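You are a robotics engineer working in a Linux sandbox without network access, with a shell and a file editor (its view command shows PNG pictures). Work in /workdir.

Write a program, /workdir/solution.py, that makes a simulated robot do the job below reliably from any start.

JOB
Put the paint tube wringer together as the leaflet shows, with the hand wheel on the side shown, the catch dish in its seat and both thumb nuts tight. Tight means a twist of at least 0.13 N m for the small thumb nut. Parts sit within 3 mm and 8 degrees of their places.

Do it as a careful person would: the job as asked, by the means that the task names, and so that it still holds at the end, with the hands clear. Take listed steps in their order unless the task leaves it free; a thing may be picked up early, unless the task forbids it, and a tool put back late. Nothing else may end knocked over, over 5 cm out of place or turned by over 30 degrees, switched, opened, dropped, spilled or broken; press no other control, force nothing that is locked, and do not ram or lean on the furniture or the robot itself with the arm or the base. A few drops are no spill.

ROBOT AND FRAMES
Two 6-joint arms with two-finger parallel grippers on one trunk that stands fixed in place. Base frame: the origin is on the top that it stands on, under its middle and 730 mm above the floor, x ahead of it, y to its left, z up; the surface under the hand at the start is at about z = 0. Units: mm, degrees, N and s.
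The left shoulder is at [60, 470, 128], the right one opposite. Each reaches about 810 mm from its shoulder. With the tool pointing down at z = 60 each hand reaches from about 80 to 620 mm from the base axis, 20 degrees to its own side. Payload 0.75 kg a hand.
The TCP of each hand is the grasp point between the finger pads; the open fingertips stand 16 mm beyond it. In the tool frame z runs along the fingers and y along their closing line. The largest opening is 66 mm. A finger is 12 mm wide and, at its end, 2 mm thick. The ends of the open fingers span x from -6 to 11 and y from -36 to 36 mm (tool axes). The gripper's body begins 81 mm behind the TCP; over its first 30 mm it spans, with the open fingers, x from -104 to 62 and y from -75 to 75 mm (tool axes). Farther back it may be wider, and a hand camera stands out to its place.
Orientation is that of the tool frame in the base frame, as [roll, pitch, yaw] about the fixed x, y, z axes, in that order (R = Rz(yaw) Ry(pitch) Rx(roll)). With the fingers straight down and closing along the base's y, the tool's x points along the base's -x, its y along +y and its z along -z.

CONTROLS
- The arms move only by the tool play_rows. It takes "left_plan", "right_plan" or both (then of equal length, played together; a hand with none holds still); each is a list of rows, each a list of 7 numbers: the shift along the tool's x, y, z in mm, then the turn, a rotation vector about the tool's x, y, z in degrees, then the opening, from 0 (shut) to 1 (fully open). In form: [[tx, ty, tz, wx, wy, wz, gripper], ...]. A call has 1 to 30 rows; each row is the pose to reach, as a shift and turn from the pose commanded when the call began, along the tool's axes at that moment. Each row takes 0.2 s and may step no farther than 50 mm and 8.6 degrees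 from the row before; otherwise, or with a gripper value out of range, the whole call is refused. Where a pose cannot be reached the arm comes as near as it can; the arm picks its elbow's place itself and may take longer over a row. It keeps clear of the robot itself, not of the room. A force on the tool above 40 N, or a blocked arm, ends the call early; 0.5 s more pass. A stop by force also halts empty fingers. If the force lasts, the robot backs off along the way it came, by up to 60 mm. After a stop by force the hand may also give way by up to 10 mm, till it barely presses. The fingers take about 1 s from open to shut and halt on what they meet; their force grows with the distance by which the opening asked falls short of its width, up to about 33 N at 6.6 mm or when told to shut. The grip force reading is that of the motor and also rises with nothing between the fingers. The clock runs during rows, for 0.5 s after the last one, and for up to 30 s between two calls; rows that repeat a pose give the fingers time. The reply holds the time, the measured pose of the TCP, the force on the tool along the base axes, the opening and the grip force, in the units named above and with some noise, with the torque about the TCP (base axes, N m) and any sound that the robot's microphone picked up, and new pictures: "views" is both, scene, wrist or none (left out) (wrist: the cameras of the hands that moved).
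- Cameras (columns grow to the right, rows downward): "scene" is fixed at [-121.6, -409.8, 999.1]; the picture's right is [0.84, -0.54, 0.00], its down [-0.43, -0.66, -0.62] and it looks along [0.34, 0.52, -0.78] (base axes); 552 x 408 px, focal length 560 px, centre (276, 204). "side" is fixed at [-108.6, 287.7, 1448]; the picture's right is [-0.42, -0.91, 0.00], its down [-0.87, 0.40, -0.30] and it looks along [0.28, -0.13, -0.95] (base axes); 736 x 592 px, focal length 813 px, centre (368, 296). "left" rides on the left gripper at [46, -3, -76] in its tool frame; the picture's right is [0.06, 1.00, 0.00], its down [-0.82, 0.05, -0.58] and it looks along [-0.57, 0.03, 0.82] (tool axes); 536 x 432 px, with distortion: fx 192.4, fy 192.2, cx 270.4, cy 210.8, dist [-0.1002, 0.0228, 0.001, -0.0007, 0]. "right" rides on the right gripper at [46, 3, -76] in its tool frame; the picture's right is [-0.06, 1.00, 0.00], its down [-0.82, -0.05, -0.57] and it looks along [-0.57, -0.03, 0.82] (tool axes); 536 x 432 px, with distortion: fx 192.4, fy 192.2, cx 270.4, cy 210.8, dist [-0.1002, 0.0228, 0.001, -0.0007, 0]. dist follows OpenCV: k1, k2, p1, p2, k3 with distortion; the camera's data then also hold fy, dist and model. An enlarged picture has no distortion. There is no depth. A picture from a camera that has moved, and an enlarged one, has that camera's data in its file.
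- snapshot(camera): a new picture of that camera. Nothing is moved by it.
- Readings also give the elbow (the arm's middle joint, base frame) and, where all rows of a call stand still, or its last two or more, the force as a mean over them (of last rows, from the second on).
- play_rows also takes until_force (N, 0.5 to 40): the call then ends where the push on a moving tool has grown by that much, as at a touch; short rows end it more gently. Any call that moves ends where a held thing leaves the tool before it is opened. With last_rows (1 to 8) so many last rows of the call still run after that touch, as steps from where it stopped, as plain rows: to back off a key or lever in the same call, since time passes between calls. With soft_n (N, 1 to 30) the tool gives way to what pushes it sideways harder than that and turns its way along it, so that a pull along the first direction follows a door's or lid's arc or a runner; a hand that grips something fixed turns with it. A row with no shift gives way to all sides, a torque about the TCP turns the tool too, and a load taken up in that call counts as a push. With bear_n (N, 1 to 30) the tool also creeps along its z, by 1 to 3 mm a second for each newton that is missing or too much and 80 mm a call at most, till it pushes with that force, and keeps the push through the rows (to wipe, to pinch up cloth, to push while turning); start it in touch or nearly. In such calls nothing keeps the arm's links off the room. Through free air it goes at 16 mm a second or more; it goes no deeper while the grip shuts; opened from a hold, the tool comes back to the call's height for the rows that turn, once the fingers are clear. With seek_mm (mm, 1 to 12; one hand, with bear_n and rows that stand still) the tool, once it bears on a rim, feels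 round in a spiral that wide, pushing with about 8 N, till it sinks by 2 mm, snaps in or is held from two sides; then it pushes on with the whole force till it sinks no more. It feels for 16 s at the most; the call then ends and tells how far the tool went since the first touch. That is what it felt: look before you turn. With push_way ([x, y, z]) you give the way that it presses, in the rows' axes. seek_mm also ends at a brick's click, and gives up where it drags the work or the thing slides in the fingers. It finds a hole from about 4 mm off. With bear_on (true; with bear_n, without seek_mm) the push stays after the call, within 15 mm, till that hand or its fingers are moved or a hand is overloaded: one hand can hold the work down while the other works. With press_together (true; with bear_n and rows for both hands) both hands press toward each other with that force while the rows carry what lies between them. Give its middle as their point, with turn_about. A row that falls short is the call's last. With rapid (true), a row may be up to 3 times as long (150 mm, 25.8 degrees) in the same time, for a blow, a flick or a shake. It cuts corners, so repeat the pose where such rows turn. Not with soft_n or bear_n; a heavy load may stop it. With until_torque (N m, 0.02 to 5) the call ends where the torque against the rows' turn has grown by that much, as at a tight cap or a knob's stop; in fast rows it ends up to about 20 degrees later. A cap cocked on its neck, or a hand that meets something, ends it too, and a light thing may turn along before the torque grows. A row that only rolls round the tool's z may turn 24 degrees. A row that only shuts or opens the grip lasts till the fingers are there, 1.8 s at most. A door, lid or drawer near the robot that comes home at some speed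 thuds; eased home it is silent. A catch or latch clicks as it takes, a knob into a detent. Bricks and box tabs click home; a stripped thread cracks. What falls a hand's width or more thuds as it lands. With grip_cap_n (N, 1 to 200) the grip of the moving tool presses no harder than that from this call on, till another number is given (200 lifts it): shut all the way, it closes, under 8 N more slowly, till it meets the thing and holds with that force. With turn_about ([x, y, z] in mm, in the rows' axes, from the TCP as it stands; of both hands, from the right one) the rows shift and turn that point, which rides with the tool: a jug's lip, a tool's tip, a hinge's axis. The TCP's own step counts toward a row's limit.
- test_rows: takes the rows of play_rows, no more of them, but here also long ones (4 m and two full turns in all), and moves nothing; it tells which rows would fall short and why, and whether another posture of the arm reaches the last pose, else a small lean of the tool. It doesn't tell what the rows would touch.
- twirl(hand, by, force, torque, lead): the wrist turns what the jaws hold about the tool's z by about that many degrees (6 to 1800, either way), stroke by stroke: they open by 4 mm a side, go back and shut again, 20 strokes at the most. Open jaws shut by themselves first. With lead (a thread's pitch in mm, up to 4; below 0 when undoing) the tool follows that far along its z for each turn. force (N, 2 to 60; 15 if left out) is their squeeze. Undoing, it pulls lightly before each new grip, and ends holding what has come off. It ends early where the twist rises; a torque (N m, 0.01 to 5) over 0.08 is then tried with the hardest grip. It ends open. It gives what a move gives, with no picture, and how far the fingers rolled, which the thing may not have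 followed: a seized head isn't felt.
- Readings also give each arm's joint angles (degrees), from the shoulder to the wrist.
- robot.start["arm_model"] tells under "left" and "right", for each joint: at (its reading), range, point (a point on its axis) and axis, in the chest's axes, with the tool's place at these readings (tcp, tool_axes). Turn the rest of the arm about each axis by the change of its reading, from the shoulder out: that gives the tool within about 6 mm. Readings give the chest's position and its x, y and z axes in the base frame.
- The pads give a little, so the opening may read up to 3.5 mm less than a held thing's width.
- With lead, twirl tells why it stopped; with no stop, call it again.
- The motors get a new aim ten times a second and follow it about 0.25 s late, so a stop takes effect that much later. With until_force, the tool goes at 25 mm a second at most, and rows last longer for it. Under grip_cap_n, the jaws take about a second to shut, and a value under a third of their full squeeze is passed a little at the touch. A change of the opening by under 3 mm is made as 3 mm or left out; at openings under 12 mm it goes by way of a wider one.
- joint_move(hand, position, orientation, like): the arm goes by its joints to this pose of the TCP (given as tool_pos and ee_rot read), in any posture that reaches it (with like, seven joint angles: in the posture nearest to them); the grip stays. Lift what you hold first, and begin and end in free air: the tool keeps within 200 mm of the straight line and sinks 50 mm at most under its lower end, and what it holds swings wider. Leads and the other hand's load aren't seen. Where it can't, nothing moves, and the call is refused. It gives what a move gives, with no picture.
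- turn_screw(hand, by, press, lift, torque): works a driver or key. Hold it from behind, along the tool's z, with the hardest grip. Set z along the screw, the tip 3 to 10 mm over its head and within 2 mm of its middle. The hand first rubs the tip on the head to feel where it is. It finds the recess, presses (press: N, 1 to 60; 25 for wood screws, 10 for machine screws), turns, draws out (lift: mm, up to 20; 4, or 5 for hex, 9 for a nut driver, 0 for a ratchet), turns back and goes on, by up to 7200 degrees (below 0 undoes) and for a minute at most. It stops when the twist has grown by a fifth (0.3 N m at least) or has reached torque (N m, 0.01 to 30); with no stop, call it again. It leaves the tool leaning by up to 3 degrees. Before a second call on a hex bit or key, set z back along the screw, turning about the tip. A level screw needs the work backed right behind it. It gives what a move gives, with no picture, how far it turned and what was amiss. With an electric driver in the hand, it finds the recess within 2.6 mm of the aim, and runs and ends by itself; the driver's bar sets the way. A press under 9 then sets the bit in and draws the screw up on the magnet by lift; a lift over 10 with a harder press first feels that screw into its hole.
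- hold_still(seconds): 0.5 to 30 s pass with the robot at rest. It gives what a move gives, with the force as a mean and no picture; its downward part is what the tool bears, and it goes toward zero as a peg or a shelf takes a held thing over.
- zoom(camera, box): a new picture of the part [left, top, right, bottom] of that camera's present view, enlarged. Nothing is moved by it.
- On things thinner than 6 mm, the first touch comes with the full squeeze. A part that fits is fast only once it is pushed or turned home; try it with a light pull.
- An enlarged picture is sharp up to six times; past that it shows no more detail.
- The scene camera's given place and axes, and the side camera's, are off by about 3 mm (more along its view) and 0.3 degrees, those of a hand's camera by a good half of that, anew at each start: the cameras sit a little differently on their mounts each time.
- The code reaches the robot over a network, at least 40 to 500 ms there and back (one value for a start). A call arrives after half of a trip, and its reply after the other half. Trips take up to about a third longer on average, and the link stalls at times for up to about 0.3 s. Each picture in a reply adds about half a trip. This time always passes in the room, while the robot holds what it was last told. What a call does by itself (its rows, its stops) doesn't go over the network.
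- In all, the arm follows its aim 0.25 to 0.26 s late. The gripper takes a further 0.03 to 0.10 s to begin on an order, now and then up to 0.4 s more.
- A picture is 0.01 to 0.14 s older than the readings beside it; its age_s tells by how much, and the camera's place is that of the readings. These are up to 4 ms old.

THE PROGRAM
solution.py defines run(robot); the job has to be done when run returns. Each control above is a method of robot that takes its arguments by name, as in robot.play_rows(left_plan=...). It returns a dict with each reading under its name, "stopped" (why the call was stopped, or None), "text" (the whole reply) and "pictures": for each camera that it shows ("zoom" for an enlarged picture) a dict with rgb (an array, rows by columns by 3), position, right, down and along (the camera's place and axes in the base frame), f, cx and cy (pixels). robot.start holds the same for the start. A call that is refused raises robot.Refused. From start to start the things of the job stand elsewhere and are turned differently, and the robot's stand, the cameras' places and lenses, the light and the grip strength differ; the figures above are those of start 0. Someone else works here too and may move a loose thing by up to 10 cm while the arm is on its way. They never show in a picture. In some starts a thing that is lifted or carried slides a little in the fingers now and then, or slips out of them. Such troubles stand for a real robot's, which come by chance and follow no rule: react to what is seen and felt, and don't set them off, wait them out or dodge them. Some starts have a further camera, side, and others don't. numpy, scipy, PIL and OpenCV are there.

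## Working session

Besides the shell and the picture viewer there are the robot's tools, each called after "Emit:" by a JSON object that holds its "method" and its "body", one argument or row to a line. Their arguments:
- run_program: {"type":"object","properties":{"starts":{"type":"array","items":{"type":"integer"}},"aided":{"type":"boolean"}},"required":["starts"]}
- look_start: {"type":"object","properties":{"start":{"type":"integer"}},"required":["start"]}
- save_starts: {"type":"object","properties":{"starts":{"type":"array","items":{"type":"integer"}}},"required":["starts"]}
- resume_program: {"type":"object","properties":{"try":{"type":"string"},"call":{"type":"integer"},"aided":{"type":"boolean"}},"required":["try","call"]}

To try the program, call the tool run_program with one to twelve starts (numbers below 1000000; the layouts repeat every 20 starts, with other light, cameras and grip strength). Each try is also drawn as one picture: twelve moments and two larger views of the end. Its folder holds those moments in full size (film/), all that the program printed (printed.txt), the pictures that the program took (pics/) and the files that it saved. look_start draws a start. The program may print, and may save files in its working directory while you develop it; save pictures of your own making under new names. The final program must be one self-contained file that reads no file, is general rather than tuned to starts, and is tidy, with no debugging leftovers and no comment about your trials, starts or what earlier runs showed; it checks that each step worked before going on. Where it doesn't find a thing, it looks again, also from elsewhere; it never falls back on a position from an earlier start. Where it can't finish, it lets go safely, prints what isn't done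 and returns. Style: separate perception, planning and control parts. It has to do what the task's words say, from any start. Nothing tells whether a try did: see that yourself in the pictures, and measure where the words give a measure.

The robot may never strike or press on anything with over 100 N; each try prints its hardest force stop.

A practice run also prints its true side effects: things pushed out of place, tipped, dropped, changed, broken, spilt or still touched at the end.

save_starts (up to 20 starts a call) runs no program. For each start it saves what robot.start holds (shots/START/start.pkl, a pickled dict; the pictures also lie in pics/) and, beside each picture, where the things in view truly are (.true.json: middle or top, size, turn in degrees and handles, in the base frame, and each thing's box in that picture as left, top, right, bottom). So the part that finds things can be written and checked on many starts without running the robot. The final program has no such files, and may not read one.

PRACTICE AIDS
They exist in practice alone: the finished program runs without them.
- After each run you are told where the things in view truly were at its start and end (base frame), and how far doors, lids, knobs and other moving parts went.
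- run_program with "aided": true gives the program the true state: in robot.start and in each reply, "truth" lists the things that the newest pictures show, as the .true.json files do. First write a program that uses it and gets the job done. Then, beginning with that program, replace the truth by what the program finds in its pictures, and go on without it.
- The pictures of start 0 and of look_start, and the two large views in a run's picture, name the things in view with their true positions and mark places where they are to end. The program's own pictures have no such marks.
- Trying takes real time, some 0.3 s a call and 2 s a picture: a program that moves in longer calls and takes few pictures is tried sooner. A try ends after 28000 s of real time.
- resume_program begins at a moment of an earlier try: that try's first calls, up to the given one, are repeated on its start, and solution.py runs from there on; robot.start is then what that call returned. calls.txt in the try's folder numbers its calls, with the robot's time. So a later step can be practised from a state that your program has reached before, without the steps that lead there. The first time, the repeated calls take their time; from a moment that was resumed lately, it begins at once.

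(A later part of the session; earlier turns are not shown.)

```bash
cd /workdir && cat exp/m1.py dev.py mont.py
```

```text
import pickle, time
np.set_printoptions(precision=2,suppress=True,linewidth=170)
def tw(t): return f"{t[:3].round(2)} {np.degrees(t[3:]).round(2)}"
def show(p): return f"{p[:3,3].round(2)} {Rotation.from_matrix(p[:3,:3]).as_euler('xyz',degrees=True).round(2)}"
N=[0]; REC=[]
def draw(view,items,tag):
    im=view.rgb.copy()
    for k,(shape,where) in enumerate(items):
        p,t=view.model_edges(shape,where)
        for u in view.project(p): cv2.circle(im,(int(round(u[0]*16)),int(round(u[1]*16))),10,[(255,0,255),(0,255,255)][k%2],-1,cv2.LINE_AA,4)
    N[0]+=1; cv2.imwrite(f'd{N[0]:03d}_{tag}.jpg',im[...,::-1])
    REC.append(dict(tag=tag,rgb=view.rgb,f=view.f,centre=view.centre,pose=view.pose,where=[w for s,w in items]))
class Rec:
    def __init__(s,robot):
        s.r=robot; s.start=dict(robot.start)
        if 'left' not in s.start['pictures']: s.start['pictures']={c:robot.snapshot(camera=c)['pictures'][c] for c in ('scene','side','left','right')}
    def __getattr__(s,n):
        def f(**k):
            r=getattr(s.r,n)(**k)
            extra=[l for l in r['text'].split('\n') if not l.startswith(('left','right','chest','time'))]
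            if n not in('zoom','snapshot') and extra: print('   !',n,r.get('time'),' | '.join(extra)[:600])
            if 'time' in r: s.last=r
            return r
        return f
def run(robot):
    try: go(Rec(robot))
    finally: pickle.dump(REC,open('rec.pkl','wb'))
def truth(robot):
    return robot.last.get('truth') or []
def aimed(at,target,roll,arm):
    tool=pose(swing(Z,unit(target-at)),at+200*unit(target-at))
    for _ in range(4):
        tool=tool@pose(turn(Z,roll-arm.posture(tool)[5]))
        eye=carry(tool,arm.calibration.first_mount[:3,3])
        tool=turned(tool,swing(tool[:3,:3]@turn(Y,-6)@Z,target-eye),at)
    return tool
def go(robot):
    arms={h:Arm(robot,h) for h in ('left','right')}
    cams={h:Camera(robot,h,arms[h]) for h in arms}
    park={h:pose(turn(Y,180),(300,s*450,220)) for h,s in (('left',1),('right',-1))}
    for h in arms:
        if arms[h].tool[2,3]<180: arms[h].command=arms[h].reading; arms[h].glide(shifted(arms[h].tool,30*Z))
        arms[h].swing_to(park[h])
    RESUME=robot.start['time']>1; T=[{'name': 'hand wheel roller', 'centre': [293.0, 172.0, 25.0], 'yaw': -38.0}, {'name': 'plain roller', 'centre': [384.0, 260.0, 30.0], 'yaw': -90.0}, {'name': 'bearing block', 'centre': [393.0, 355.0, 22.0], 'yaw': -103.0}, {'name': 'bearing block', 'centre': [407.0, 457.0, 22.0], 'yaw': -13.0}, {'name': 'bridge bar', 'centre': [385.0, -140.0, 26.0], 'yaw': -90.0}, {'name': 'catch dish', 'centre': [452.0, -311.0, 21.0], 'yaw': 175.0}, {'name': 'small thumb nut', 'centre': [211.0, -302.0, 19.0], 'yaw': -39.0}, {'name': 'small thumb nut', 'centre': [449.0, -169.0, 19.0], 'yaw': -179.0}, {'name': 'wringer frame', 'centre': [334.0, 55.0, 56.0], 'yaw': -90.0}, {'name': 'tube wringer board', 'centre': [340.0, 55.0, 15.0], 'yaw': -90.0}, {'name':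 'tube wringer leaflet', 'centre': [613.0, 86.0, 133.0], 'yaw': -89.0}] if RESUME else robot.start['truth']; print([t['name'] for t in T],[t['name'] for t in truth(robot)])
    F=pose(None,np.array([t for t in T if 'frame' in t['name']][0]['centre'])+(26,0,-44))
    KN={'hand wheel roller':WHEEL_ROLLER,'plain roller':PLAIN_ROLLER,'bearing block':BLOCK,'bridge bar':BRIDGE,'small thumb nut':NUT,'catch dish':DISH}
    parts=[]
    for t in T:
        if t['name'] in KN:
            k=KN[t['name']]; R=turn(Z,t['yaw']+90); parts.append([k,pose(R,t['centre']-R@k.shape.middle),False])
    fixed=Shape(); yF=F[1,3]
    fixed.solid([(x,yF+y,z) for x,z in ((505,0),(650,268),(720,0)) for y in (-280,280)]); fixed.box((-50,50),(-50,50),(0,900))
    for s in (-1,1): fixed.rod((60,s*470,0),(60,s*470,20),105,None); fixed.rod((60,s*470,0),(60,s*470,170),70,None)
    ground=Terrain([(fixed,pose()),(BOARD,F),(FRAME,F)])
    def terrain(skip=None): return Terrain([(p[0].shape,p[1]) for p in parts if p is not skip],ground)
    for h,arm in arms.items():
        if RESUME and h=='left': continue
        sh=finger_outlines(arm.opening); v=cams[h].look(carry(arm.tool,sh.samples[:,:3]),4); v.screens=[]; v.pose=arm.calibration.first_mount
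        f=locate(sh,pose(),v,spread(4,0.001),6); draw(v,[(sh,f.pose)],'fing'); print(h,'fingers',show(f.pose),f.support)
        arm.calibration.first_mount=inverse(f.pose)@arm.calibration.first_mount
        mid=carry(F,FRAME.middle); d=unit(flat(arm.kinematics.shoulder-mid)); far=max(0,length(flat(arm.kinematics.shoulder-mid))-540); s=np.sign(d[1])
        for dist,ang,z,roll in ((140,0,410,0),(230,-45,380,70),(200,10,370,-20),(130,35,360,-90),(80,-30,350,-150),(70,0,345,120)):
            t0=time.time()
            tool=aimed(flat(mid)+far*d+dist*turn(Z,s*ang)@d+z*Z,mid,roll,arm)
            arm.follow(route(arm,tool,terrain(),headroom=40),40)
            first=len(arm.calibration.sightings)<2
            v=cams[h].look(carry(F,FRAME.hull),35 if first else 12,[(k.shape,F@pose(None,a)) for k,a in ((WHEEL_ROLLER,(0,0,23)),(PLAIN_ROLLER,(0,0,43)),(BLOCK,(0,45,47)),(BLOCK,(0,-45,47)),(BRIDGE,(0,0,66.5)))] if RESUME else [])
            f=locate(FRAME,F,v,spread(15,4),50 if first else 20,(-6,-3,0,3,6) if first else (-2,0,2),grain_mm=1.5)
            draw(v,[(FRAME,f.pose)],'cal'); print(h,'miss',tw(twist_between(arm.tool,tool)),'frame',tw(twist_between(F,f.pose)),round(f.support,2),round(time.time()-t0,1))
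            if f.support>0.6: arm.calibration.add(arm.q,v.pose,f,F)
        print((arm.calibration.errors/Calibration.DOUBT).round(1))
        arm.follow(route(arm,park[h],terrain()),40)
    steps=[(WHEEL_ROLLER,(0,0,22),48),(PLAIN_ROLLER,(0,0,42.5),27.5),(BLOCK,(0,45,46.5),19.5),(BLOCK,(0,-45,46.5),19.5),(BRIDGE,(0,0,66),22),(NUT,(-16,-45,74),14),(NUT,(16,45,74),14),(DISH,SEAT-4*Z,4)]
    active=None
    for kind,at,entry in steps:
        done=[p for p in parts if p[0] is kind and length(p[1][:3,3]-carry(F,at))<5]
        if done: done[0][2]=True; continue
        if RESUME and kind not in (NUT,DISH): parts.append([kind,F@pose(None,at),True]); continue
        part=[p for p in parts if p[0] is kind and not p[2]][0]; tag=kind.name.split()[-1]
        while not part[2]:
            goal=F@pose(None,at); t0=time.time()
            m=Planner(list(arms.values()),terrain(part),kind).next_move(part[1],goal,entry+22,2 if kind is NUT else 57)
            arm=m.arm; h=arm.side; cam=cams[h]
            print('==',kind.name,h,'final',m.final,round(m.cost),show(m.tool),'->',show(m.end@m.grasp.tool),round(time.time()-t0,1),'t',robot.last['time'])
            if active not in (None,arm): active.follow(route(active,park[active.side],terrain()),40)
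            active=arm
            arm.open_to(66)
            arm.follow(route(arm,shifted(m.tool,35*way_out(m.tool)),terrain()),35)
            if arm.adrift: arm.swing_to(arm.tool)
            v=cam.look(carry(part[1],kind.shape.hull),10)
            sg=np.r_[6,6,1.5,np.radians([1,1,8])] if kind.axis is not Y else spread(5,8)
            f=locate(kind.shape,part[1],v,sg,10,(-4,-2,0,2,4) if kind.axis is not Z else (0,))
            draw(v,[(kind.shape,f.pose)],tag+'_see'); print(' seen',tw(twist_between(part[1],f.pose)),round(f.support,2))
            part[1]=f.pose
            start=kind.nearest_twin(f.pose,m.start); tool=start@m.grasp.tool
            arm.open_to(m.opening); arm.glide(shifted(tool,14*way_out(tool))); arm.settle(shifted(tool,14*way_out(tool)),1.5,2); arm.glide(tool,5); e=arm.settle(tool,0.7,1.5)
            print(' at grasp',tw(twist_between(arm.tool,tool)))
            arm.shut(); print(' shut',arm.opening,robot.last[h+'_grip_force'],tw(twist_between(arm.tool,tool)))
            arm.glide(shifted(tool,22*Z),7)
            hold=inverse(m.grasp.tool)
            def inhand(hold):
                v=cam.look(carry(arm.tool@hold,kind.shape.hull),4); v.pose=arm.calibration.mount(); v.screens=[(finger_screens(arm.opening),pose())]
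                f=locate(kind.shape,hold,v,np.r_[3,1,3,np.radians([2,6,2])],3,(-5,0,5),Y)
                draw(v,[(kind.shape,f.pose)],tag+'_hand'); print(' in hand',tw(twist_between(hold,f.pose)),round(f.support,2),arm.opening); return f.pose
            hold=inhand(hold)
            arm.follow(route(arm,shifted(m.end,(entry+22 if m.final else 20)*Z)@inverse(hold),terrain(part),carry(hold,kind.shape.filling),15),25)
            hold=inhand(hold); end=m.end
            if m.final:
                v=cam.look(carry(F,FRAME.hull),4,[(kind.shape,arm.tool@hold)]+[(p[0].shape,p[1]) for p in parts if p[2]])
                f=locate(FRAME,F,v,spread(1.5,0.3),3); draw(v,[(FRAME,f.pose),(kind.shape,arm.tool@hold)],tag+'_frame'); print(' frame',tw(twist_between(F,f.pose)),round(f.support,2),f.count)
                end=f.pose@inverse(F)@end
            en=entry if m.final else 0
            tool=end@inverse(hold)
            arm.glide(shifted(tool,(en+4)*Z),6); t0=robot.last['time']; e=arm.settle(shifted(tool,(en+4)*Z),0.4)
            print(' hover',tw(twist_between(end,arm.tool@hold)),'took',round(robot.last['time']-t0,1))
            for z in ([en-6,-3] if en>8 and kind is not NUT else [en-7]):
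                arm.glide(shifted(tool,z*Z),2 if z>0 else 4,free=False); print('  aim',z,tw(twist_between(end,arm.tool@hold)),robot.last[h+'_force'])
            hold=inhand(hold)
            if kind is NUT and m.final:
                tight=False
                for i in range(14):
                    while not tight:
                        left=163-np.degrees(arm.kinematics.joints(arm.command)[5])
                        if left<3: break
                        slow=(arm.tool@hold)[2,3]-end[2,3]<2.2
                        r=arm.roll(min(left,10 if slow else 400),5 if slow else 23.5)
                        lag=np.degrees(arm.kinematics.joints(arm.command)[5]-arm.q[5])
                        fr=[(t['centre'],t['yaw']) for t in truth(robot) if 'frame' in t['name']]
                        if not slow or lag>0.9 or left<13: print('  roll',i,round(np.degrees(arm.q[5]),1),'lag',round(lag,2),r[h+'_wrist_torque'][2],r[h+'_mean force'],twist_between(end,arm.tool@hold)[:3],[(t['centre'][2],t['yaw']) for t in truth(robot) if 'nut' in t['name'] and length(t['centre']-goal[:3,3])<30],fr)
                        if lag>3 or (fr and abs(fr[0][1]+90)>12): tight=True
                    arm.glide(arm.tool,free=False); arm.open_to(36)
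                    if tight: break
                    z=(arm.tool@hold)[2,3]-end[2,3]
                    arm.roll(-163-np.degrees(arm.kinematics.joints(arm.command)[5]),23.5)
                    tz=[t['centre'][2]-93 for t in truth(robot) if 'nut' in t['name'] and length(t['centre']-goal[:3,3])<30]
                    c=pose(swing(arm.tool[:3,2],-Z)@arm.tool[:3,:3],end[:3,3]+(19+(tz[0] if tz else z))*Z); print('   back',tw(twist_between(c,arm.tool)))
                    arm.settle(c,0.9,1.5); arm.shut(); hold=pose(turn(X,180),19*Z)
                return
            else:
                arm.glide(arm.tool,free=False)
                arm.open_to(m.grasp.width+7)
            arm.glide(shifted(arm.tool,max(35,en+20)*way_out(arm.tool)),7); arm.open_to(66)
            v=cam.look(carry(end,kind.shape.hull),10,[(FRAME,F)]+[(p[0].shape,p[1]) for p in parts if p[2]])
            f=locate(kind.shape,end,v,spread(3,4),4); draw(v,[(kind.shape,f.pose)],tag+'_done'); print(' done',tw(twist_between(end,f.pose)),round(f.support,2))
            part[1]=m.end; part[2]=m.final
    active.follow(route(active,park[active.side],terrain()),40)
    for c in ('scene','side'): draw(Camera(robot,c).look([F[:3,3]+40*Z],60),[],'end_'+c)
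import glob, pickle, sys, time, json, os
_src=''
for _f in sorted(glob.glob('/workdir/src/*.py')):
    exec(compile(open(_f).read(),_f,'exec'))
from mont import mont
np.set_printoptions(precision=2,suppress=True,linewidth=170)
def draw(view,items,up=1,crop=None):
    im=cv2.resize(view.rgb,None,fx=up,fy=up,interpolation=cv2.INTER_CUBIC)
    for k,(shape,where) in enumerate(items):
        p,t=view.model_edges(shape,where)
        for u in (view.project(p)+0.5)*up-0.5:
            cv2.circle(im,(int(round(u[0]*16)),int(round(u[1]*16))),14,[(255,0,255),(0,255,255),(255,255,0),(0,80,255)][k%4],-1,cv2.LINE_AA,4)
    return im
def show(p):
    return f"{p[:3,3].round(2)} {Rotation.from_matrix(p[:3,:3]).as_euler('xyz',degrees=True).round(2)}"
def tw(t): return f"{t[:3].round(2)} {np.degrees(t[3:]).round(2)}"
def bundle(make,dims,obs,free,iters=6,reach=5,sig=spread(5,5)):
    """obs: list of [view,pose]; fits dims and poses"""
    for it in range(iters):
        sh=make(**dims); alts=[make(**{**dims,k:dims[k]+1e-4}) for k in free]
        n=len(free); N=n+6*len(obs); H=np.zeros((N,N)); g=np.zeros(N); H[:n,:n]+=np.eye(n)*3
        res=[]
        for i,o in enumerate(obs):
            v,w=o[:2]
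            eye=carry(inverse(w),v.eye); rows=sh.edges(eye)
            m=EdgeMatch(v,sh,w,reach)
            idx=np.argmin(np.linalg.norm(m.points[:,None]-rows[None,:,:3],axis=2),axis=1)
            J,r,wt=m.equations(w,max(1.0,reach*0.5*(1-it/(iters-1.5))))
            D=np.stack([np.sum(((a.edges(eye)[idx,:3]-rows[idx,:3])/1e-4@w[:3,:3].T)*J[:,:3],1) if len(a.edges(eye))==len(rows) else 0*r for a in alts],1)
            A=np.zeros((len(r),N)); A[:,:n]=D; A[:,n+6*i:n+6*i+6]=J
            H+=A.T@(A*wt[:,None]); g+=A.T@(wt*r); H[n+6*i:n+6*i+6,n+6*i:n+6*i+6]+=np.diag(1/(o[2] if len(o)>2 else sig)**2)
            res.append(m.confirmed(w).mean())
        d=np.linalg.solve(H,g)
        for k,x in zip(free,d): dims[k]+=x
        for i,o in enumerate(obs): o[1]=nudged(o[1],d[n+6*i:n+6*i+6])
    sd=np.sqrt(np.diag(np.linalg.inv(H)))[:n]
    print(' '.join(f'{k}={dims[k]:.2f}({s:.2f})' for k,s in zip(free,sd)),np.array(res))
import sys, numpy as np
from PIL import Image, ImageDraw
def mont(files,cols,out,scale=1.0,labels=None):
    ims=[Image.open(f).convert('RGB') if isinstance(f,str) else Image.fromarray(f) for f in files]
    ims=[i.resize((int(i.width*scale),int(i.height*scale)),Image.LANCZOS) if scale!=1 else i for i in ims]
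    w=max(i.width for i in ims);h=max(i.height for i in ims)
    rows=(len(ims)+cols-1)//cols
    M=Image.new('RGB',(w*cols,h*rows))
    for k,i in enumerate(ims):
        M.paste(i,((k%cols)*w,(k//cols)*h))
        l=labels[k] if labels else (files[k][-28:] if isinstance(files[k],str) else str(k))
        ImageDraw.Draw(M).text(((k%cols)*w+3,(k//cols)*h+3),l,fill=(255,0,255))
    M.save(out)
if __name__=='__main__':
    mont(sys.argv[4:],int(sys.argv[2]),sys.argv[1],float(sys.argv[3]))
```

```bash
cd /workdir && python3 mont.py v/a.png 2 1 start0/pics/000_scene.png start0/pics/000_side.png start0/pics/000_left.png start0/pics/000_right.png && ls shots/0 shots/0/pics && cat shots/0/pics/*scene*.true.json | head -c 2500
```

```text
shots/0:
pics
start.pkl

shots/0/pics:
000_left.json
000_left.png
000_left.true.json
000_right.json
000_right.png
000_right.true.json
000_scene.json
000_scene.png
000_scene.true.json
000_side.json
000_side.png
000_side.true.json
{"time_s": 0.0, "things": [{"name": "hand wheel roller", "centre": [236.0, 350.0, 22.0], "size": [124.0, 32.0, 32.0], "yaw": -164.0, "tilt": 0, "foot_top_z": [6.0, 38.0], "box": [202, 169, 245, 206]}, {"name": "plain roller", "centre": [385.0, 310.0, 30.0], "size": [106.0, 20.0, 20.0], "yaw": -90.0, "tilt": 10, "foot_top_z": [18.0, 41.0], "box": [276, 152, 303, 183]}, {"name": "bearing block", "centre": [377.0, 485.0, 22.0], "size": [21.0, 20.0, 19.0], "yaw": -106.0, "tilt": 0, "foot_top_z": [12.0, 31.0], "box": [242, 121, 253, 132]}, {"name": "bearing block", "centre": [225.0, 265.0, 22.0], "size": [21.0, 20.0, 19.0], "yaw": 30.0, "tilt": 0, "foot_top_z": [12.0, 31.0], "box": [234, 204, 247, 218]}, {"name": "bridge bar", "centre": [385.0, -90.0, 26.0], "size": [110.0, 48.0, 8.0], "yaw": -90.0, "tilt": 0, "foot_top_z":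 [22.0, 30.0], "box": [376, 269, 432, 324]}, {"name": "catch dish", "centre": [309.0, -123.0, 21.0], "size": [48.0, 48.0, 18.0], "yaw": -127.0, "tilt": 0, "foot_top_z": [12.0, 30.0], "box": [371, 316, 398, 343]}, {"name": "small thumb nut", "centre": [262.0, 18.0, 19.0], "size": [26.0, 26.0, 14.0], "yaw": -175.0, "tilt": 0, "foot_top_z": [12.0, 26.0], "box": [313, 280, 327, 294]}, {"name": "small thumb nut", "centre": [210.0, 81.0, 19.0], "size": [26.0, 26.0, 14.0], "yaw": -129.0, "tilt": 0, "foot_top_z": [12.0, 26.0], "box": [274, 269, 287, 283]}, {"name": "wringer frame", "centre": [334.0, 105.0, 56.0], "size": [106.0, 124.0, 88.0], "yaw": -90.0, "tilt": 0, "foot_top_z": [12.0, 100.0], "box": [285, 194, 362, 273]}, {"name": "tube wringer board", "centre": [340.0, 105.0, 15.0], "size": [860.0, 280.0, 30.0], "yaw": -90.0, "tilt": 0, "foot_top_z": [0.0, 30.0], "box": [175, 104, 527, 408]}]}
```

View /workdir/v/a.png

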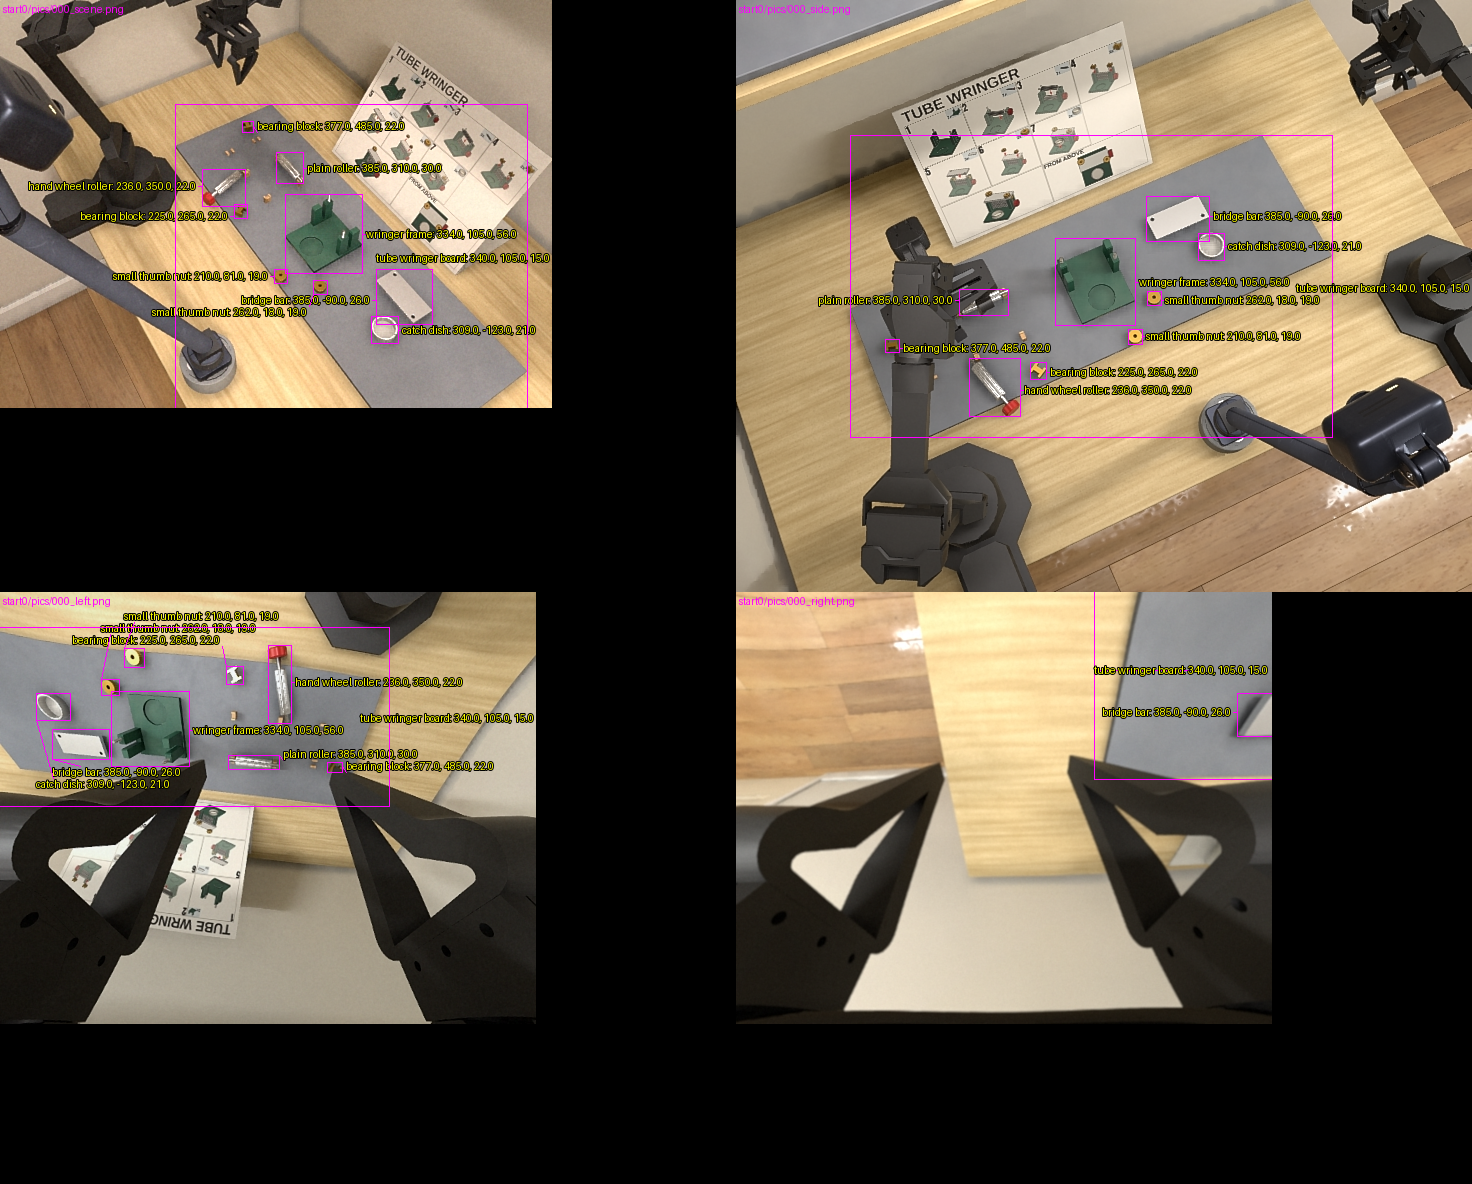

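```bash
cd /workdir && cut -c1-260 runs/015_start6/printed.txt | tail -60; echo; cut -c1-170 runs/015_start6/calls.txt | tail -130 | awk 'NR%1==0' | grep -n -v xxxx | head -5
```

```text
['hand wheel roller', 'plain roller', 'bearing block', 'bearing block', 'bridge bar', 'catch dish', 'small thumb nut', 'small thumb nut', 'wringer frame', 'tube wringer board', 'tube wringer leaflet'] ['hand wheel roller', 'plain roller', 'bearing block', 'bea
right fingers [ 2.12  0.53 -1.12] [ 0. -0. -0.] 0.9634010863082354
right miss [ 0.9  -0.19  6.  ] [ 0.68 -0.48 -0.18] frame [-8.31  6.02  6.12] [1.41 1.72 0.91] 0.78 2.3
right miss [0.25 1.33 2.98] [ 0.39 -0.36  0.22] frame [ 0.91 -1.91 -1.5 ] [-0.21 -0.12 -0.14] 0.85 2.6
right miss [ 0.83 -2.21 -3.86] [-0.55  0.39 -0.59] frame [0.79 2.06 0.73] [ 0.17 -0.03  0.03] 0.82 3.4
right miss [-0.37  0.81  2.49] [0.26 0.08 0.21] frame [-0.28 -1.03 -0.88] [-0.32  0.44  0.16] 0.83 2.4
right miss [-0.89 -1.85 -0.31] [-0.29 -0.09  0.38] frame [-0.36  1.67 -0.12] [ 0.58  0.26 -0.06] 0.77 1.9
right miss [ 0.44  1.37 -1.46] [-0.01  0.17  0.13] frame [0.28 0.81 0.59] [ 0.16 -0.12  0.04] 0.85 4.9
[ 0.2  0.1  0.2 -1.1 -0.1  0.6 -0.3  0.3  0.7 -0.2  0.7 -0.3  0.1  0.1 -0.  -0.2  0.  -0.   0.   0.5  0.1]
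== thumb nut right final True 22 [ 211.31 -301.61   31.  ] [-180.    0. -129.] -> [344.25  10.43 105.  ] [ 180.    0. -120.] 0.3 t 358.6
 seen [-2.55  1.07 -1.  ] [ 1.39 -1.3  -4.04] 0.75
 at grasp [0.52 0.18 1.08] [-0.05 -0.13 -0.18]
 shut 24.8 33.1 [0.42 0.18 1.08] [-0.05 -0.13 -0.18]
 in hand [-1.48 -0.13  1.99] [-0.22  1.56 -0.  ] 0.78 24.8
 in hand [ 0.12  0.08 -0.19] [-0.2   0.15  0.01] 0.77 24.8
 frame [0.44 0.55 0.71] [-0.03  0.14 -0.02] 0.79 201
 hover [-0.08 -0.34 18.8 ] [ 0.09 -0.01  0.11] took 6.8
  aim 7 [0.09 1.21 8.19] [ 0.18 -0.06  0.11] [2.0, 4.1, 2.7]
 in hand [-0.07  0.1  -0.38] [-0.63 -2.19 -0.  ] 0.77 24.8
  roll 0 162.8 lag 0.21 0.14 [3.61, 5.31, 1.46] [-1.01 -0.85  5.24] [(101.0, 163.0)] [([334.0, 55.0, 56.0], -90.0)]
   back [-0.11  1.59  1.27] [ 1.61 -1.4  -0.  ]
  roll 1 162.7 lag 0.32 0.14 [0.8, 0.85, 1.58] [-0.83  0.28  7.29] [(100.0, -162.0)] [([334.0, 55.0, 56.0], -90.0)]
   back [-0.26  0.1  -0.59] [-0.14  0.11 -0.  ]
  roll 2 162.6 lag 0.36 0.17 [0.37, -0.52, 1.27] [-0.47  1.11  5.67] [(99.0, -124.0)] [([334.0, 55.0, 56.0], -90.0)]
   back [ 0.03  1.4  -0.41] [0.08 0.17 0.  ]
  roll 3 162.7 lag 0.3 0.18 [-5.24, -9.11, -0.11] [-0.62  0.81  2.61] [(98.0, -90.0)] [([334.0, 55.0, 56.0], -90.0)]
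   back [ 0.12  1.78 -2.3 ] [ 0.07  0.03 -0.  ]
  roll 4 162.5 lag 0.46 0.15 [-5.78, -10.11, -0.49] [-1.14 -0.04  5.28] [(97.0, -56.0)] [([334.0, 55.0, 56.0], -90.0)]
   back [-0.86 -0.41  3.29] [-0.07  0.18  0.  ]
  roll 5 162.5 lag 0.5 0.13 [7.32, 10.87, 5.36] [-0.85 -0.38  3.88] [(96.0, -22.0)] [([334.0, 55.0, 56.0], -90.0)]
   back [-1.06 -0.51  4.59] [-0.06  0.17 -0.  ]
  roll 6 162.4 lag 0.63 0.16 [5.44, 8.63, 3.56] [-0.81  0.43  3.3 ] [(96.0, 13.0)] [([334.0, 55.0, 56.0], -90.0)]
   back [-0.59  0.44 -3.6 ] [-0.21  0.18  0.  ]
  roll 7 86.3 lag 1.02 0.44 [1.19, 0.57, 0.17] [-1.49 -0.13  1.38] [(95.0, 141.0)] [([334.0, 55.0, 56.0], -90.0)]
   ! play_rows 546.0 stopped in row 4 (right hand): the held thing left the tool; the commanded pose is now the measured one
  roll 7 162.5 lag 0.0 0.02 [-5.28, -6.56, -4.75] [-2.03  3.88  4.16] [(95.0, 130.0)] [([335.0, 44.0, 56.0], -98.0)]
   back [-1.66  4.3   9.92] [ 1.3  -0.44  0.  ]
  roll 8 162.4 lag 0.62 0.12 [6.98, 10.6, 2.78] [2.83 0.67 2.91] [(95.0, 129.0)] [([334.0, 42.0, 56.0], -100.0)]
   back [-13.4   10.15   4.88] [ 1.05  0.15 -0.  ]
  roll 9 162.5 lag 0.46 0.15 [1.98, 1.0, 1.46] [ 21.02 -15.56  -0.42] [(95.0, 138.0)] [([338.0, 31.0, 56.0], -90.0)]
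   back [ 52.21 -39.23  -0.34] [-3.39 -2.53 -0.  ]

1:218 400.4 s play_rows
2:219 401.9 s play_rows
3:220 403.4 s play_rows
4:221 404.9 s play_rows
5:222 406.3 s play_rows
```

```bash
cd /workdir && awk '$2>500 && $2<550' runs/015_start6/calls.txt | cut -c1-120
```

```text
270 501.5 s play_rows
271 503.1 s play_rows
272 504.8 s play_rows
273 506.4 s play_rows
274 508.1 s play_rows
275 509.8 s play_rows
276 511.5 s play_rows
277 513.1 s play_rows
278 514.8 s play_rows
279 516.4 s play_rows
280 518.1 s play_rows
281 519.8 s play_rows
282 521.4 s play_rows
283 523.0 s play_rows
284 524.7 s play_rows
285 526.4 s play_rows
286 528.0 s play_rows
287 529.6 s play_rows
288 531.3 s play_rows
289 533.0 s play_rows
290 534.6 s play_rows
291 536.2 s play_rows
292 537.9 s play_rows
293 539.5 s play_rows
294 541.2 s play_rows
295 542.8 s play_rows
296 544.5 s play_rows
297 546.0 s play_rows
298 546.9 s play_rows
299 548.3 s play_rows
```

```bash
cd /workdir && cat > exp/n1.py <<'EOF'
import numpy as np
def info(r,tag):
    T=r.get('truth') or []
    print(tag,r['right_joint angles'][6],r['right_wrist_torque'],r['right_opening'],r['right_grip_force'],r['right_tool_pos'],
      [(t['centre'],t['yaw']) for t in T if ('nut' in t['name'] and t['centre'][2]>50) or 'frame' in t['name']],
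      [l for l in r['text'].split('\n') if not l.startswith(('left','right','chest','time'))])
def run(robot):
    for i in range(26):
        r=robot.play_rows(right_plan=[[0,0,0,0,0,2,0]]*3); info(r,2*i+2)
        if r['stopped']: break
    for i in range(2):
        r=robot.play_rows(right_plan=[[0,0,0,0,0,-0.7,0]]*3); info(r,'back')
    r=robot.play_rows(right_plan=[[0,0,0,0,0,0,0.55]]*3); info(r,'open')
EOF
cp exp/n1.py solution.py
```

```text
(no output)
```

Emit:
{"method": "resume_program", "body": {
  "try": "015_start6",
  "call": 293,
  "aided": true
}}

```text
start 6: the program ran to its end; ended at 568 s after 22 calls; force stops 0; side effects: none; picture: runs/016_start6/film.png
truly, at the start (base frame, mm): hand wheel roller middle [293.0, 172.0, 25.0], turned -38.0 degrees; plain roller middle [384.0, 260.0, 30.0], turned -90.0 degrees; bearing block middle [393.0, 355.0, 22.0], turned -103.0 degrees; bearing block middle [407.0, 457.0, 22.0], turned -13.0 degrees; bridge bar middle [385.0, -140.0, 26.0], turned -90.0 degrees; catch dish middle [452.0, -311.0, 21.0], turned 175.0 degrees; small thumb nut middle [211.0, -302.0, 19.0], turned -39.0 degrees; small thumb nut middle [449.0, -169.0, 19.0], turned -179.0 degrees; wringer frame middle [334.0, 55.0, 56.0], turned -90.0 degrees; tube wringer board middle [340.0, 55.0, 15.0], turned -90.0 degrees; tube wringer leaflet middle [613.0, 86.0, 133.0], turned -89.0 degrees
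truly, at the end (base frame, mm): hand wheel roller middle [359.0, 31.0, 36.0], turned -97.0 degrees; plain roller middle [360.0, 41.0, 56.0], turned -97.0 degrees; bearing block middle [365.0, 86.0, 69.0], turned -97.0 degrees; bridge bar middle [359.0, 41.0, 84.0], turned -97.0 degrees; catch dish middle [452.0, -311.0, 21.0], turned 175.0 degrees; small thumb nut middle [338.0, -2.0, 95.0], turned 131.0 degrees; small thumb nut middle [449.0, -169.0, 19.0], turned -179.0 degrees; wringer frame middle [334.0, 44.0, 56.0], turned -97.0 degrees; tube wringer board middle [340.0, 55.0, 15.0], turned -90.0 degrees; tube wringer leaflet middle [613.0, 86.0, 133.0], turned -89.0 degrees
, 7.0, 95.0], 137.0), ([334.0, 52.0, 56.0], -92.0)] []
8 134.3 [-0.09, 0.04, 0.35] 21.0 33.2 [336.5, 15.7, 111.5] [([342.0, 5.0, 95.0], 136.0), ([334.0, 51.0, 56.0], -93.0)] []
10 136.3 [-0.03, 0.1, 0.47] 20.8 32.4 [336.7, 16.0, 111.5] [([342.0, 5.0, 95.0], 135.0), ([334.0, 51.0, 56.0], -93.0)] []
12 138.8 [-0.09, 0.02, 0.26] 20.2 33.2 [337.3, 16.2, 111.7] [([342.0, 5.0, 95.0], 135.0), ([334.0, 51.0, 56.0], -93.0)] []
14 140.8 [-0.13, 0.02, 0.24] 19.5 33.2 [337.7, 16.7, 111.7] [([342.0, 5.0, 95.0], 135.0), ([334.0, 51.0, 56.0], -93.0)] []
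16 142.7 [0.24, -0.23, 0.24] 19.1 32.7 [336.8, 14.9, 111.6] [([341.0, 3.0, 95.0], 134.0), ([334.0, 49.0, 56.0], -94.0)] []
18 144.7 [0.24, -0.19, 0.28] 18.7 33.0 [336.9, 14.8, 111.6] [([340.0, 3.0, 95.0], 133.0), ([334.0, 48.0, 56.0], -95.0)] []
20 146.7 [0.12, -0.09, 0.27] 18.3 32.8 [337.1, 14.9, 111.7] [([340.0, 2.0, 95.0], 133.0), ([334.0, 48.0, 56.0], -95.0)] []
22 148.6 [0.18, -0.11, 0.26] 17.8 33.4 [337.3, 14.9, 111.7] [([340.0, 2.0, 95.0], 133.0), ([334.0, 48.0, 56.0], -95.0)] []
24 150.5 [0.18, -0.1, 0.29] 17.4 32.6 [337.6, 14.8, 111.7] [([340.0, 2.0, 95.0], 133.0), ([334.0, 47.0, 56.0], -96.0)] []
26 152.4 [0.19, -0.11, 0.33] 17.2 33.4 [338.1, 14.8, 111.8] [([340.0, 1.0, 95.0], 132.0), ([334.0, 47.0, 56.0], -96.0)] []
28 154.9 [-0.14, 0.08, 0.03] 16.4 33.0 [338.6, 15.4, 112.0] [([340.0, 1.0, 95.0], 132.0), ([334.0, 47.0, 56.0], -96.0)] []
30 156.8 [-0.12, 0.08, 0.02] 15.3 33.3 [339.3, 15.6, 112.1] [([340.0, 1.0, 95.0], 132.0), ([334.0, 47.0, 56.0], -96.0)] []
32 159.1 [-0.09, 0.01, 0.03] 14.3 32.6 [339.5, 14.5, 112.2] [([339.0, 0.0, 95.0], 132.0), ([334.0, 46.0, 56.0], -96.0)] []
34 161.0 [-0.1, 0.07, 0.11] 13.4 33.0 [340.0, 14.7, 112.2] [([339.0, 0.0, 95.0], 132.0), ([334.0, 46.0, 56.0], -96.0)] []
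36 163.0 [-0.09, 0.09, 0.1] 12.6 33.4 [340.4, 14.8, 112.3] [([339.0, 0.0, 95.0], 132.0), ([334.0, 46.0, 56.0], -96.0)] []
38 164.9 [0.15, -0.02, 0.0] 0.0 26.1 [340.2, 14.4, 115.5] [([338.0, -2.0, 95.0], 131.0), ([334.0, 44.0, 56.0], -97.0)] ['stopped in row 3 (right hand): the held thing left the tool; the commanded pose is now the measured one']
back 164.5 [0.15, -0.04, -0.12] 0.0 25.8 [339.7, 14.6, 115.6] [([338.0, -2.0, 95.0], 131.0), ([334.0, 44.0, 56.0], -97.0)] []
back 163.9 [-0.06, 0.12, -0.12] 0.0 26.4 [341.4, 14.9, 115.4] [([338.0, -2.0, 95.0], 131.0), ([334.0, 44.0, 56.0], -97.0)] []
open 163.7 [0.12, -0.01, -0.07] 35.9 0.1 [341.2, 14.6, 115.3] [([338.0, -2.0, 95.0], 131.0), ([334.0, 44.0, 56.0], -97.0)] []
```

```bash
cd /workdir && head -8 runs/016_start6/printed.txt | cut -c1-200; ls runs/015_start6/*.jpg | tail -3
```

```text
2 128.8 [0.06, 0.15, 0.27] 21.2 32.8 [337.4, 16.5, 111.7] [([343.0, 7.0, 95.0], 137.0), ([334.0, 52.0, 56.0], -92.0)] []
4 130.9 [-0.01, 0.18, 0.16] 20.8 33.6 [337.5, 16.9, 111.7] [([343.0, 7.0, 95.0], 137.0), ([334.0, 52.0, 56.0], -92.0)] []
6 132.5 [0.19, 0.04, 0.26] 20.6 33.2 [337.6, 16.9, 111.7] [([343.0, 7.0, 95.0], 137.0), ([334.0, 52.0, 56.0], -92.0)] []
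8 134.3 [-0.09, 0.04, 0.35] 21.0 33.2 [336.5, 15.7, 111.5] [([342.0, 5.0, 95.0], 136.0), ([334.0, 51.0, 56.0], -93.0)] []
10 136.3 [-0.03, 0.1, 0.47] 20.8 32.4 [336.7, 16.0, 111.5] [([342.0, 5.0, 95.0], 135.0), ([334.0, 51.0, 56.0], -93.0)] []
12 138.8 [-0.09, 0.02, 0.26] 20.2 33.2 [337.3, 16.2, 111.7] [([342.0, 5.0, 95.0], 135.0), ([334.0, 51.0, 56.0], -93.0)] []
14 140.8 [-0.13, 0.02, 0.24] 19.5 33.2 [337.7, 16.7, 111.7] [([342.0, 5.0, 95.0], 135.0), ([334.0, 51.0, 56.0], -93.0)] []
16 142.7 [0.24, -0.23, 0.24] 19.1 32.7 [336.8, 14.9, 111.6] [([341.0, 3.0, 95.0], 134.0), ([334.0, 49.0, 56.0], -94.0)] []
runs/015_start6/d010_nut_hand.jpg
runs/015_start6/d011_nut_frame.jpg
runs/015_start6/d012_nut_hand.jpg
```

```bash
cd /workdir && sed -i 's/range(26)/range(40)/' exp/n1.py && sed -i "s/^    print(tag/    print(tag/" exp/n1.py && cp exp/n1.py solution.py
```

```text
(no output)
```

Emit:
{"method": "resume_program", "body": {
  "try": "015_start6",
  "call": 284,
  "aided": true
}}

```text
start 6: the program ran to its end; ended at 579 s after 43 calls; force stops 0; side effects: none; picture: runs/017_start6/film.png
truly, at the start (base frame, mm): hand wheel roller middle [293.0, 172.0, 25.0], turned -38.0 degrees; plain roller middle [384.0, 260.0, 30.0], turned -90.0 degrees; bearing block middle [393.0, 355.0, 22.0], turned -103.0 degrees; bearing block middle [407.0, 457.0, 22.0], turned -13.0 degrees; bridge bar middle [385.0, -140.0, 26.0], turned -90.0 degrees; catch dish middle [452.0, -311.0, 21.0], turned 175.0 degrees; small thumb nut middle [211.0, -302.0, 19.0], turned -39.0 degrees; small thumb nut middle [449.0, -169.0, 19.0], turned -179.0 degrees; wringer frame middle [334.0, 55.0, 56.0], turned -90.0 degrees; tube wringer board middle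 [340.0, 55.0, 15.0], turned -90.0 degrees; tube wringer leaflet middle [613.0, 86.0, 133.0], turned -89.0 degrees
truly, at the end (base frame, mm): hand wheel roller middle [360.0, 44.0, 36.0], turned -91.0 degrees; plain roller middle [360.0, 54.0, 56.0], turned -91.0 degrees; bearing block middle [361.0, 99.0, 69.0], turned -91.0 degrees; bridge bar middle [359.0, 53.0, 84.0], turned -91.0 degrees; catch dish middle [452.0, -311.0, 21.0], turned 175.0 degrees; small thumb nut middle [343.0, 9.0, 95.0], turned 136.0 degrees; small thumb nut middle [449.0, -169.0, 19.0], turned -179.0 degrees; wringer frame middle [334.0, 54.0, 56.0], turned -91.0 degrees; tube wringer board middle [340.0, 55.0, 15.0], turned -90.0 degrees; tube wringer leaflet middle [613.0, 86.0, 133.0], turned -89.0 degrees
, ([334.0, 55.0, 56.0], -91.0)] []
48 84.4 [0.04, 0.02, 0.44] 24.4 33.0 [341.1, 10.7, 111.5] [([343.0, 10.0, 95.0], 142.0), ([334.0, 55.0, 56.0], -91.0)] []
50 86.3 [-0.15, 0.25, 0.47] 24.4 32.9 [341.0, 10.9, 111.5] [([343.0, 10.0, 95.0], 141.0), ([334.0, 55.0, 56.0], -91.0)] []
52 88.4 [0.23, -0.14, 0.45] 24.1 33.3 [340.6, 10.8, 111.2] [([343.0, 10.0, 95.0], 140.0), ([334.0, 55.0, 56.0], -91.0)] []
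54 90.1 [-0.04, 0.19, 0.51] 24.4 32.9 [340.5, 11.0, 111.2] [([343.0, 10.0, 95.0], 140.0), ([334.0, 55.0, 56.0], -91.0)] []
56 92.3 [-0.17, 0.26, 0.44] 24.6 32.9 [340.2, 11.2, 111.2] [([343.0, 10.0, 95.0], 139.0), ([334.0, 55.0, 56.0], -91.0)] []
58 94.4 [-0.09, 0.18, 0.4] 24.6 32.7 [339.7, 11.5, 111.5] [([343.0, 10.0, 95.0], 138.0), ([334.0, 55.0, 56.0], -91.0)] []
60 96.4 [-0.01, 0.16, 0.44] 24.6 33.2 [339.5, 11.7, 111.5] [([343.0, 10.0, 95.0], 138.0), ([334.0, 55.0, 56.0], -91.0)] []
62 98.6 [-0.21, 0.2, 0.34] 24.8 33.1 [339.5, 12.2, 111.5] [([343.0, 10.0, 95.0], 138.0), ([334.0, 55.0, 56.0], -91.0)] []
64 100.7 [-0.06, 0.06, 0.27] 24.6 33.3 [339.3, 12.5, 111.5] [([343.0, 10.0, 95.0], 137.0), ([334.0, 55.0, 56.0], -91.0)] []
66 102.6 [-0.05, 0.08, 0.25] 24.4 32.7 [339.0, 12.8, 111.6] [([343.0, 10.0, 95.0], 137.0), ([334.0, 55.0, 56.0], -91.0)] []
68 105.0 [-0.03, 0.01, 0.22] 24.4 32.9 [338.7, 13.3, 111.5] [([343.0, 10.0, 95.0], 137.0), ([334.0, 55.0, 56.0], -91.0)] []
70 106.6 [-0.01, 0.04, 0.24] 24.1 32.7 [338.5, 13.7, 111.6] [([343.0, 10.0, 95.0], 137.0), ([334.0, 55.0, 56.0], -91.0)] []
72 108.5 [0.32, -0.1, 0.29] 23.9 33.1 [338.3, 13.8, 111.6] [([343.0, 10.0, 95.0], 137.0), ([334.0, 55.0, 56.0], -91.0)] []
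74 110.4 [0.34, -0.14, 0.32] 23.9 33.5 [338.0, 13.9, 111.7] [([343.0, 9.0, 95.0], 137.0), ([334.0, 55.0, 56.0], -91.0)] []
76 112.4 [0.04, 0.2, 0.39] 23.9 32.8 [338.0, 14.1, 111.5] [([343.0, 9.0, 95.0], 136.0), ([334.0, 55.0, 56.0], -91.0)] []
78 114.2 [0.04, 0.08, 0.44] 23.9 32.9 [338.0, 14.4, 111.5] [([343.0, 9.0, 95.0], 136.0), ([334.0, 54.0, 56.0], -91.0)] []
80 116.4 [-0.02, 0.24, 0.38] 23.9 33.2 [337.7, 14.5, 111.5] [([343.0, 9.0, 95.0], 136.0), ([334.0, 54.0, 56.0], -91.0)] []
back 116.5 [-0.03, 0.26, 0.04] 23.9 32.6 [337.7, 14.5, 111.5] [([343.0, 9.0, 95.0], 136.0), ([334.0, 54.0, 56.0], -91.0)] []
back 116.5 [0.27, 0.05, -0.13] 23.9 32.7 [337.6, 14.5, 111.5] [([343.0, 9.0, 95.0], 136.0), ([334.0, 54.0, 56.0], -91.0)] []
open 116.2 [-0.13, -0.01, -0.11] 35.9 0.0 [339.9, 13.2, 110.4] [([343.0, 9.0, 95.0], 136.0), ([334.0, 54.0, 56.0], -91.0)] []
```

```bash
cd /workdir && head -28 runs/017_start6/printed.txt | cut -c1-200
```

```text
2 38.9 [0.06, 0.21, 0.17] 24.8 32.8 [341.1, 10.5, 111.6] [([343.0, 10.0, 95.0], 172.0), ([334.0, 55.0, 56.0], -90.0)] []
4 40.6 [0.28, 0.09, 0.15] 24.8 33.6 [341.1, 10.5, 111.5] [([343.0, 10.0, 95.0], 171.0), ([334.0, 55.0, 56.0], -90.0)] []
6 42.7 [0.13, 0.15, 0.16] 24.8 33.2 [341.1, 10.5, 111.5] [([343.0, 10.0, 95.0], 168.0), ([334.0, 55.0, 56.0], -90.0)] []
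8 44.8 [0.16, 0.16, 0.15] 24.8 32.6 [341.1, 10.5, 111.5] [([343.0, 10.0, 95.0], 166.0), ([334.0, 55.0, 56.0], -90.0)] []
10 46.8 [0.3, 0.06, 0.2] 24.8 33.3 [341.1, 10.5, 111.5] [([343.0, 10.0, 95.0], 164.0), ([334.0, 55.0, 56.0], -90.0)] []
12 48.9 [0.11, 0.15, 0.14] 24.8 33.0 [341.1, 10.5, 111.5] [([343.0, 10.0, 95.0], 162.0), ([334.0, 55.0, 56.0], -90.0)] []
14 50.6 [0.12, 0.15, 0.2] 24.8 32.5 [341.1, 10.6, 111.5] [([343.0, 10.0, 95.0], 161.0), ([334.0, 55.0, 56.0], -90.0)] []
16 52.9 [-0.04, 0.16, 0.23] 24.8 32.6 [341.1, 10.6, 111.5] [([343.0, 10.0, 95.0], 158.0), ([334.0, 55.0, 56.0], -90.0)] []
18 54.5 [-0.18, 0.14, 0.25] 24.8 32.8 [341.1, 10.6, 111.5] [([343.0, 10.0, 95.0], 157.0), ([334.0, 55.0, 56.0], -90.0)] []
20 56.5 [0.08, 0.2, 0.28] 24.8 32.8 [341.1, 10.6, 111.5] [([343.0, 10.0, 95.0], 155.0), ([334.0, 55.0, 56.0], -90.0)] []
22 58.5 [0.1, 0.17, 0.26] 24.8 32.9 [341.3, 10.6, 111.5] [([343.0, 10.0, 95.0], 154.0), ([334.0, 55.0, 56.0], -90.0)] []
24 60.5 [0.07, 0.15, 0.25] 24.8 33.0 [341.6, 10.6, 111.5] [([343.0, 10.0, 95.0], 154.0), ([334.0, 55.0, 56.0], -90.0)] []
26 62.5 [-0.01, -0.07, 0.22] 24.6 33.1 [341.3, 10.5, 111.5] [([343.0, 10.0, 95.0], 154.0), ([334.0, 55.0, 56.0], -90.0)] []
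28 64.6 [0.04, 0.14, 0.15] 24.4 33.1 [341.6, 10.7, 111.5] [([343.0, 10.0, 95.0], 153.0), ([334.0, 55.0, 56.0], -90.0)] []
30 66.7 [-0.04, -0.13, 0.16] 24.1 32.7 [341.2, 10.7, 111.5] [([343.0, 10.0, 95.0], 153.0), ([334.0, 55.0, 56.0], -90.0)] []
32 68.7 [0.08, 0.13, 0.32] 24.1 33.0 [341.4, 10.7, 111.5] [([343.0, 10.0, 95.0], 153.0), ([334.0, 55.0, 56.0], -90.0)] []
34 70.6 [0.09, -0.12, 0.28] 24.1 33.6 [341.3, 10.6, 111.5] [([343.0, 10.0, 95.0], 152.0), ([334.0, 55.0, 56.0], -90.0)] []
36 72.5 [0.08, -0.15, 0.31] 24.1 33.2 [341.3, 10.6, 111.5] [([343.0, 10.0, 95.0], 150.0), ([334.0, 55.0, 56.0], -90.0)] []
38 74.4 [-0.02, 0.14, 0.34] 24.1 33.0 [341.4, 10.6, 111.5] [([343.0, 10.0, 95.0], 149.0), ([334.0, 55.0, 56.0], -90.0)] []
40 76.2 [0.17, -0.04, 0.41] 24.1 33.0 [341.2, 10.6, 111.5] [([343.0, 10.0, 95.0], 147.0), ([334.0, 55.0, 56.0], -90.0)] []
42 78.3 [-0.13, 0.2, 0.44] 24.1 33.5 [341.3, 10.6, 111.5] [([343.0, 10.0, 95.0], 146.0), ([334.0, 55.0, 56.0], -90.0)] []
44 80.3 [-0.09, 0.21, 0.44] 24.1 33.2 [341.1, 10.7, 111.5] [([343.0, 10.0, 95.0], 145.0), ([334.0, 55.0, 56.0], -90.0)] []
46 82.2 [-0.13, 0.21, 0.46] 24.1 32.6 [341.3, 10.7, 111.5] [([343.0, 10.0, 95.0], 143.0), ([334.0, 55.0, 56.0], -91.0)] []
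48 84.4 [0.04, 0.02, 0.44] 24.4 33.0 [341.1, 10.7, 111.5] [([343.0, 10.0, 95.0], 142.0), ([334.0, 55.0, 56.0], -91.0)] []
50 86.3 [-0.15, 0.25, 0.47] 24.4 32.9 [341.0, 10.9, 111.5] [([343.0, 10.0, 95.0], 141.0), ([334.0, 55.0, 56.0], -91.0)] []
52 88.4 [0.23, -0.14, 0.45] 24.1 33.3 [340.6, 10.8, 111.2] [([343.0, 10.0, 95.0], 140.0), ([334.0, 55.0, 56.0], -91.0)] []
54 90.1 [-0.04, 0.19, 0.51] 24.4 32.9 [340.5, 11.0, 111.2] [([343.0, 10.0, 95.0], 140.0), ([334.0, 55.0, 56.0], -91.0)] []
56 92.3 [-0.17, 0.26, 0.44] 24.6 32.9 [340.2, 11.2, 111.2] [([343.0, 10.0, 95.0], 139.0), ([334.0, 55.0, 56.0], -91.0)] []
```

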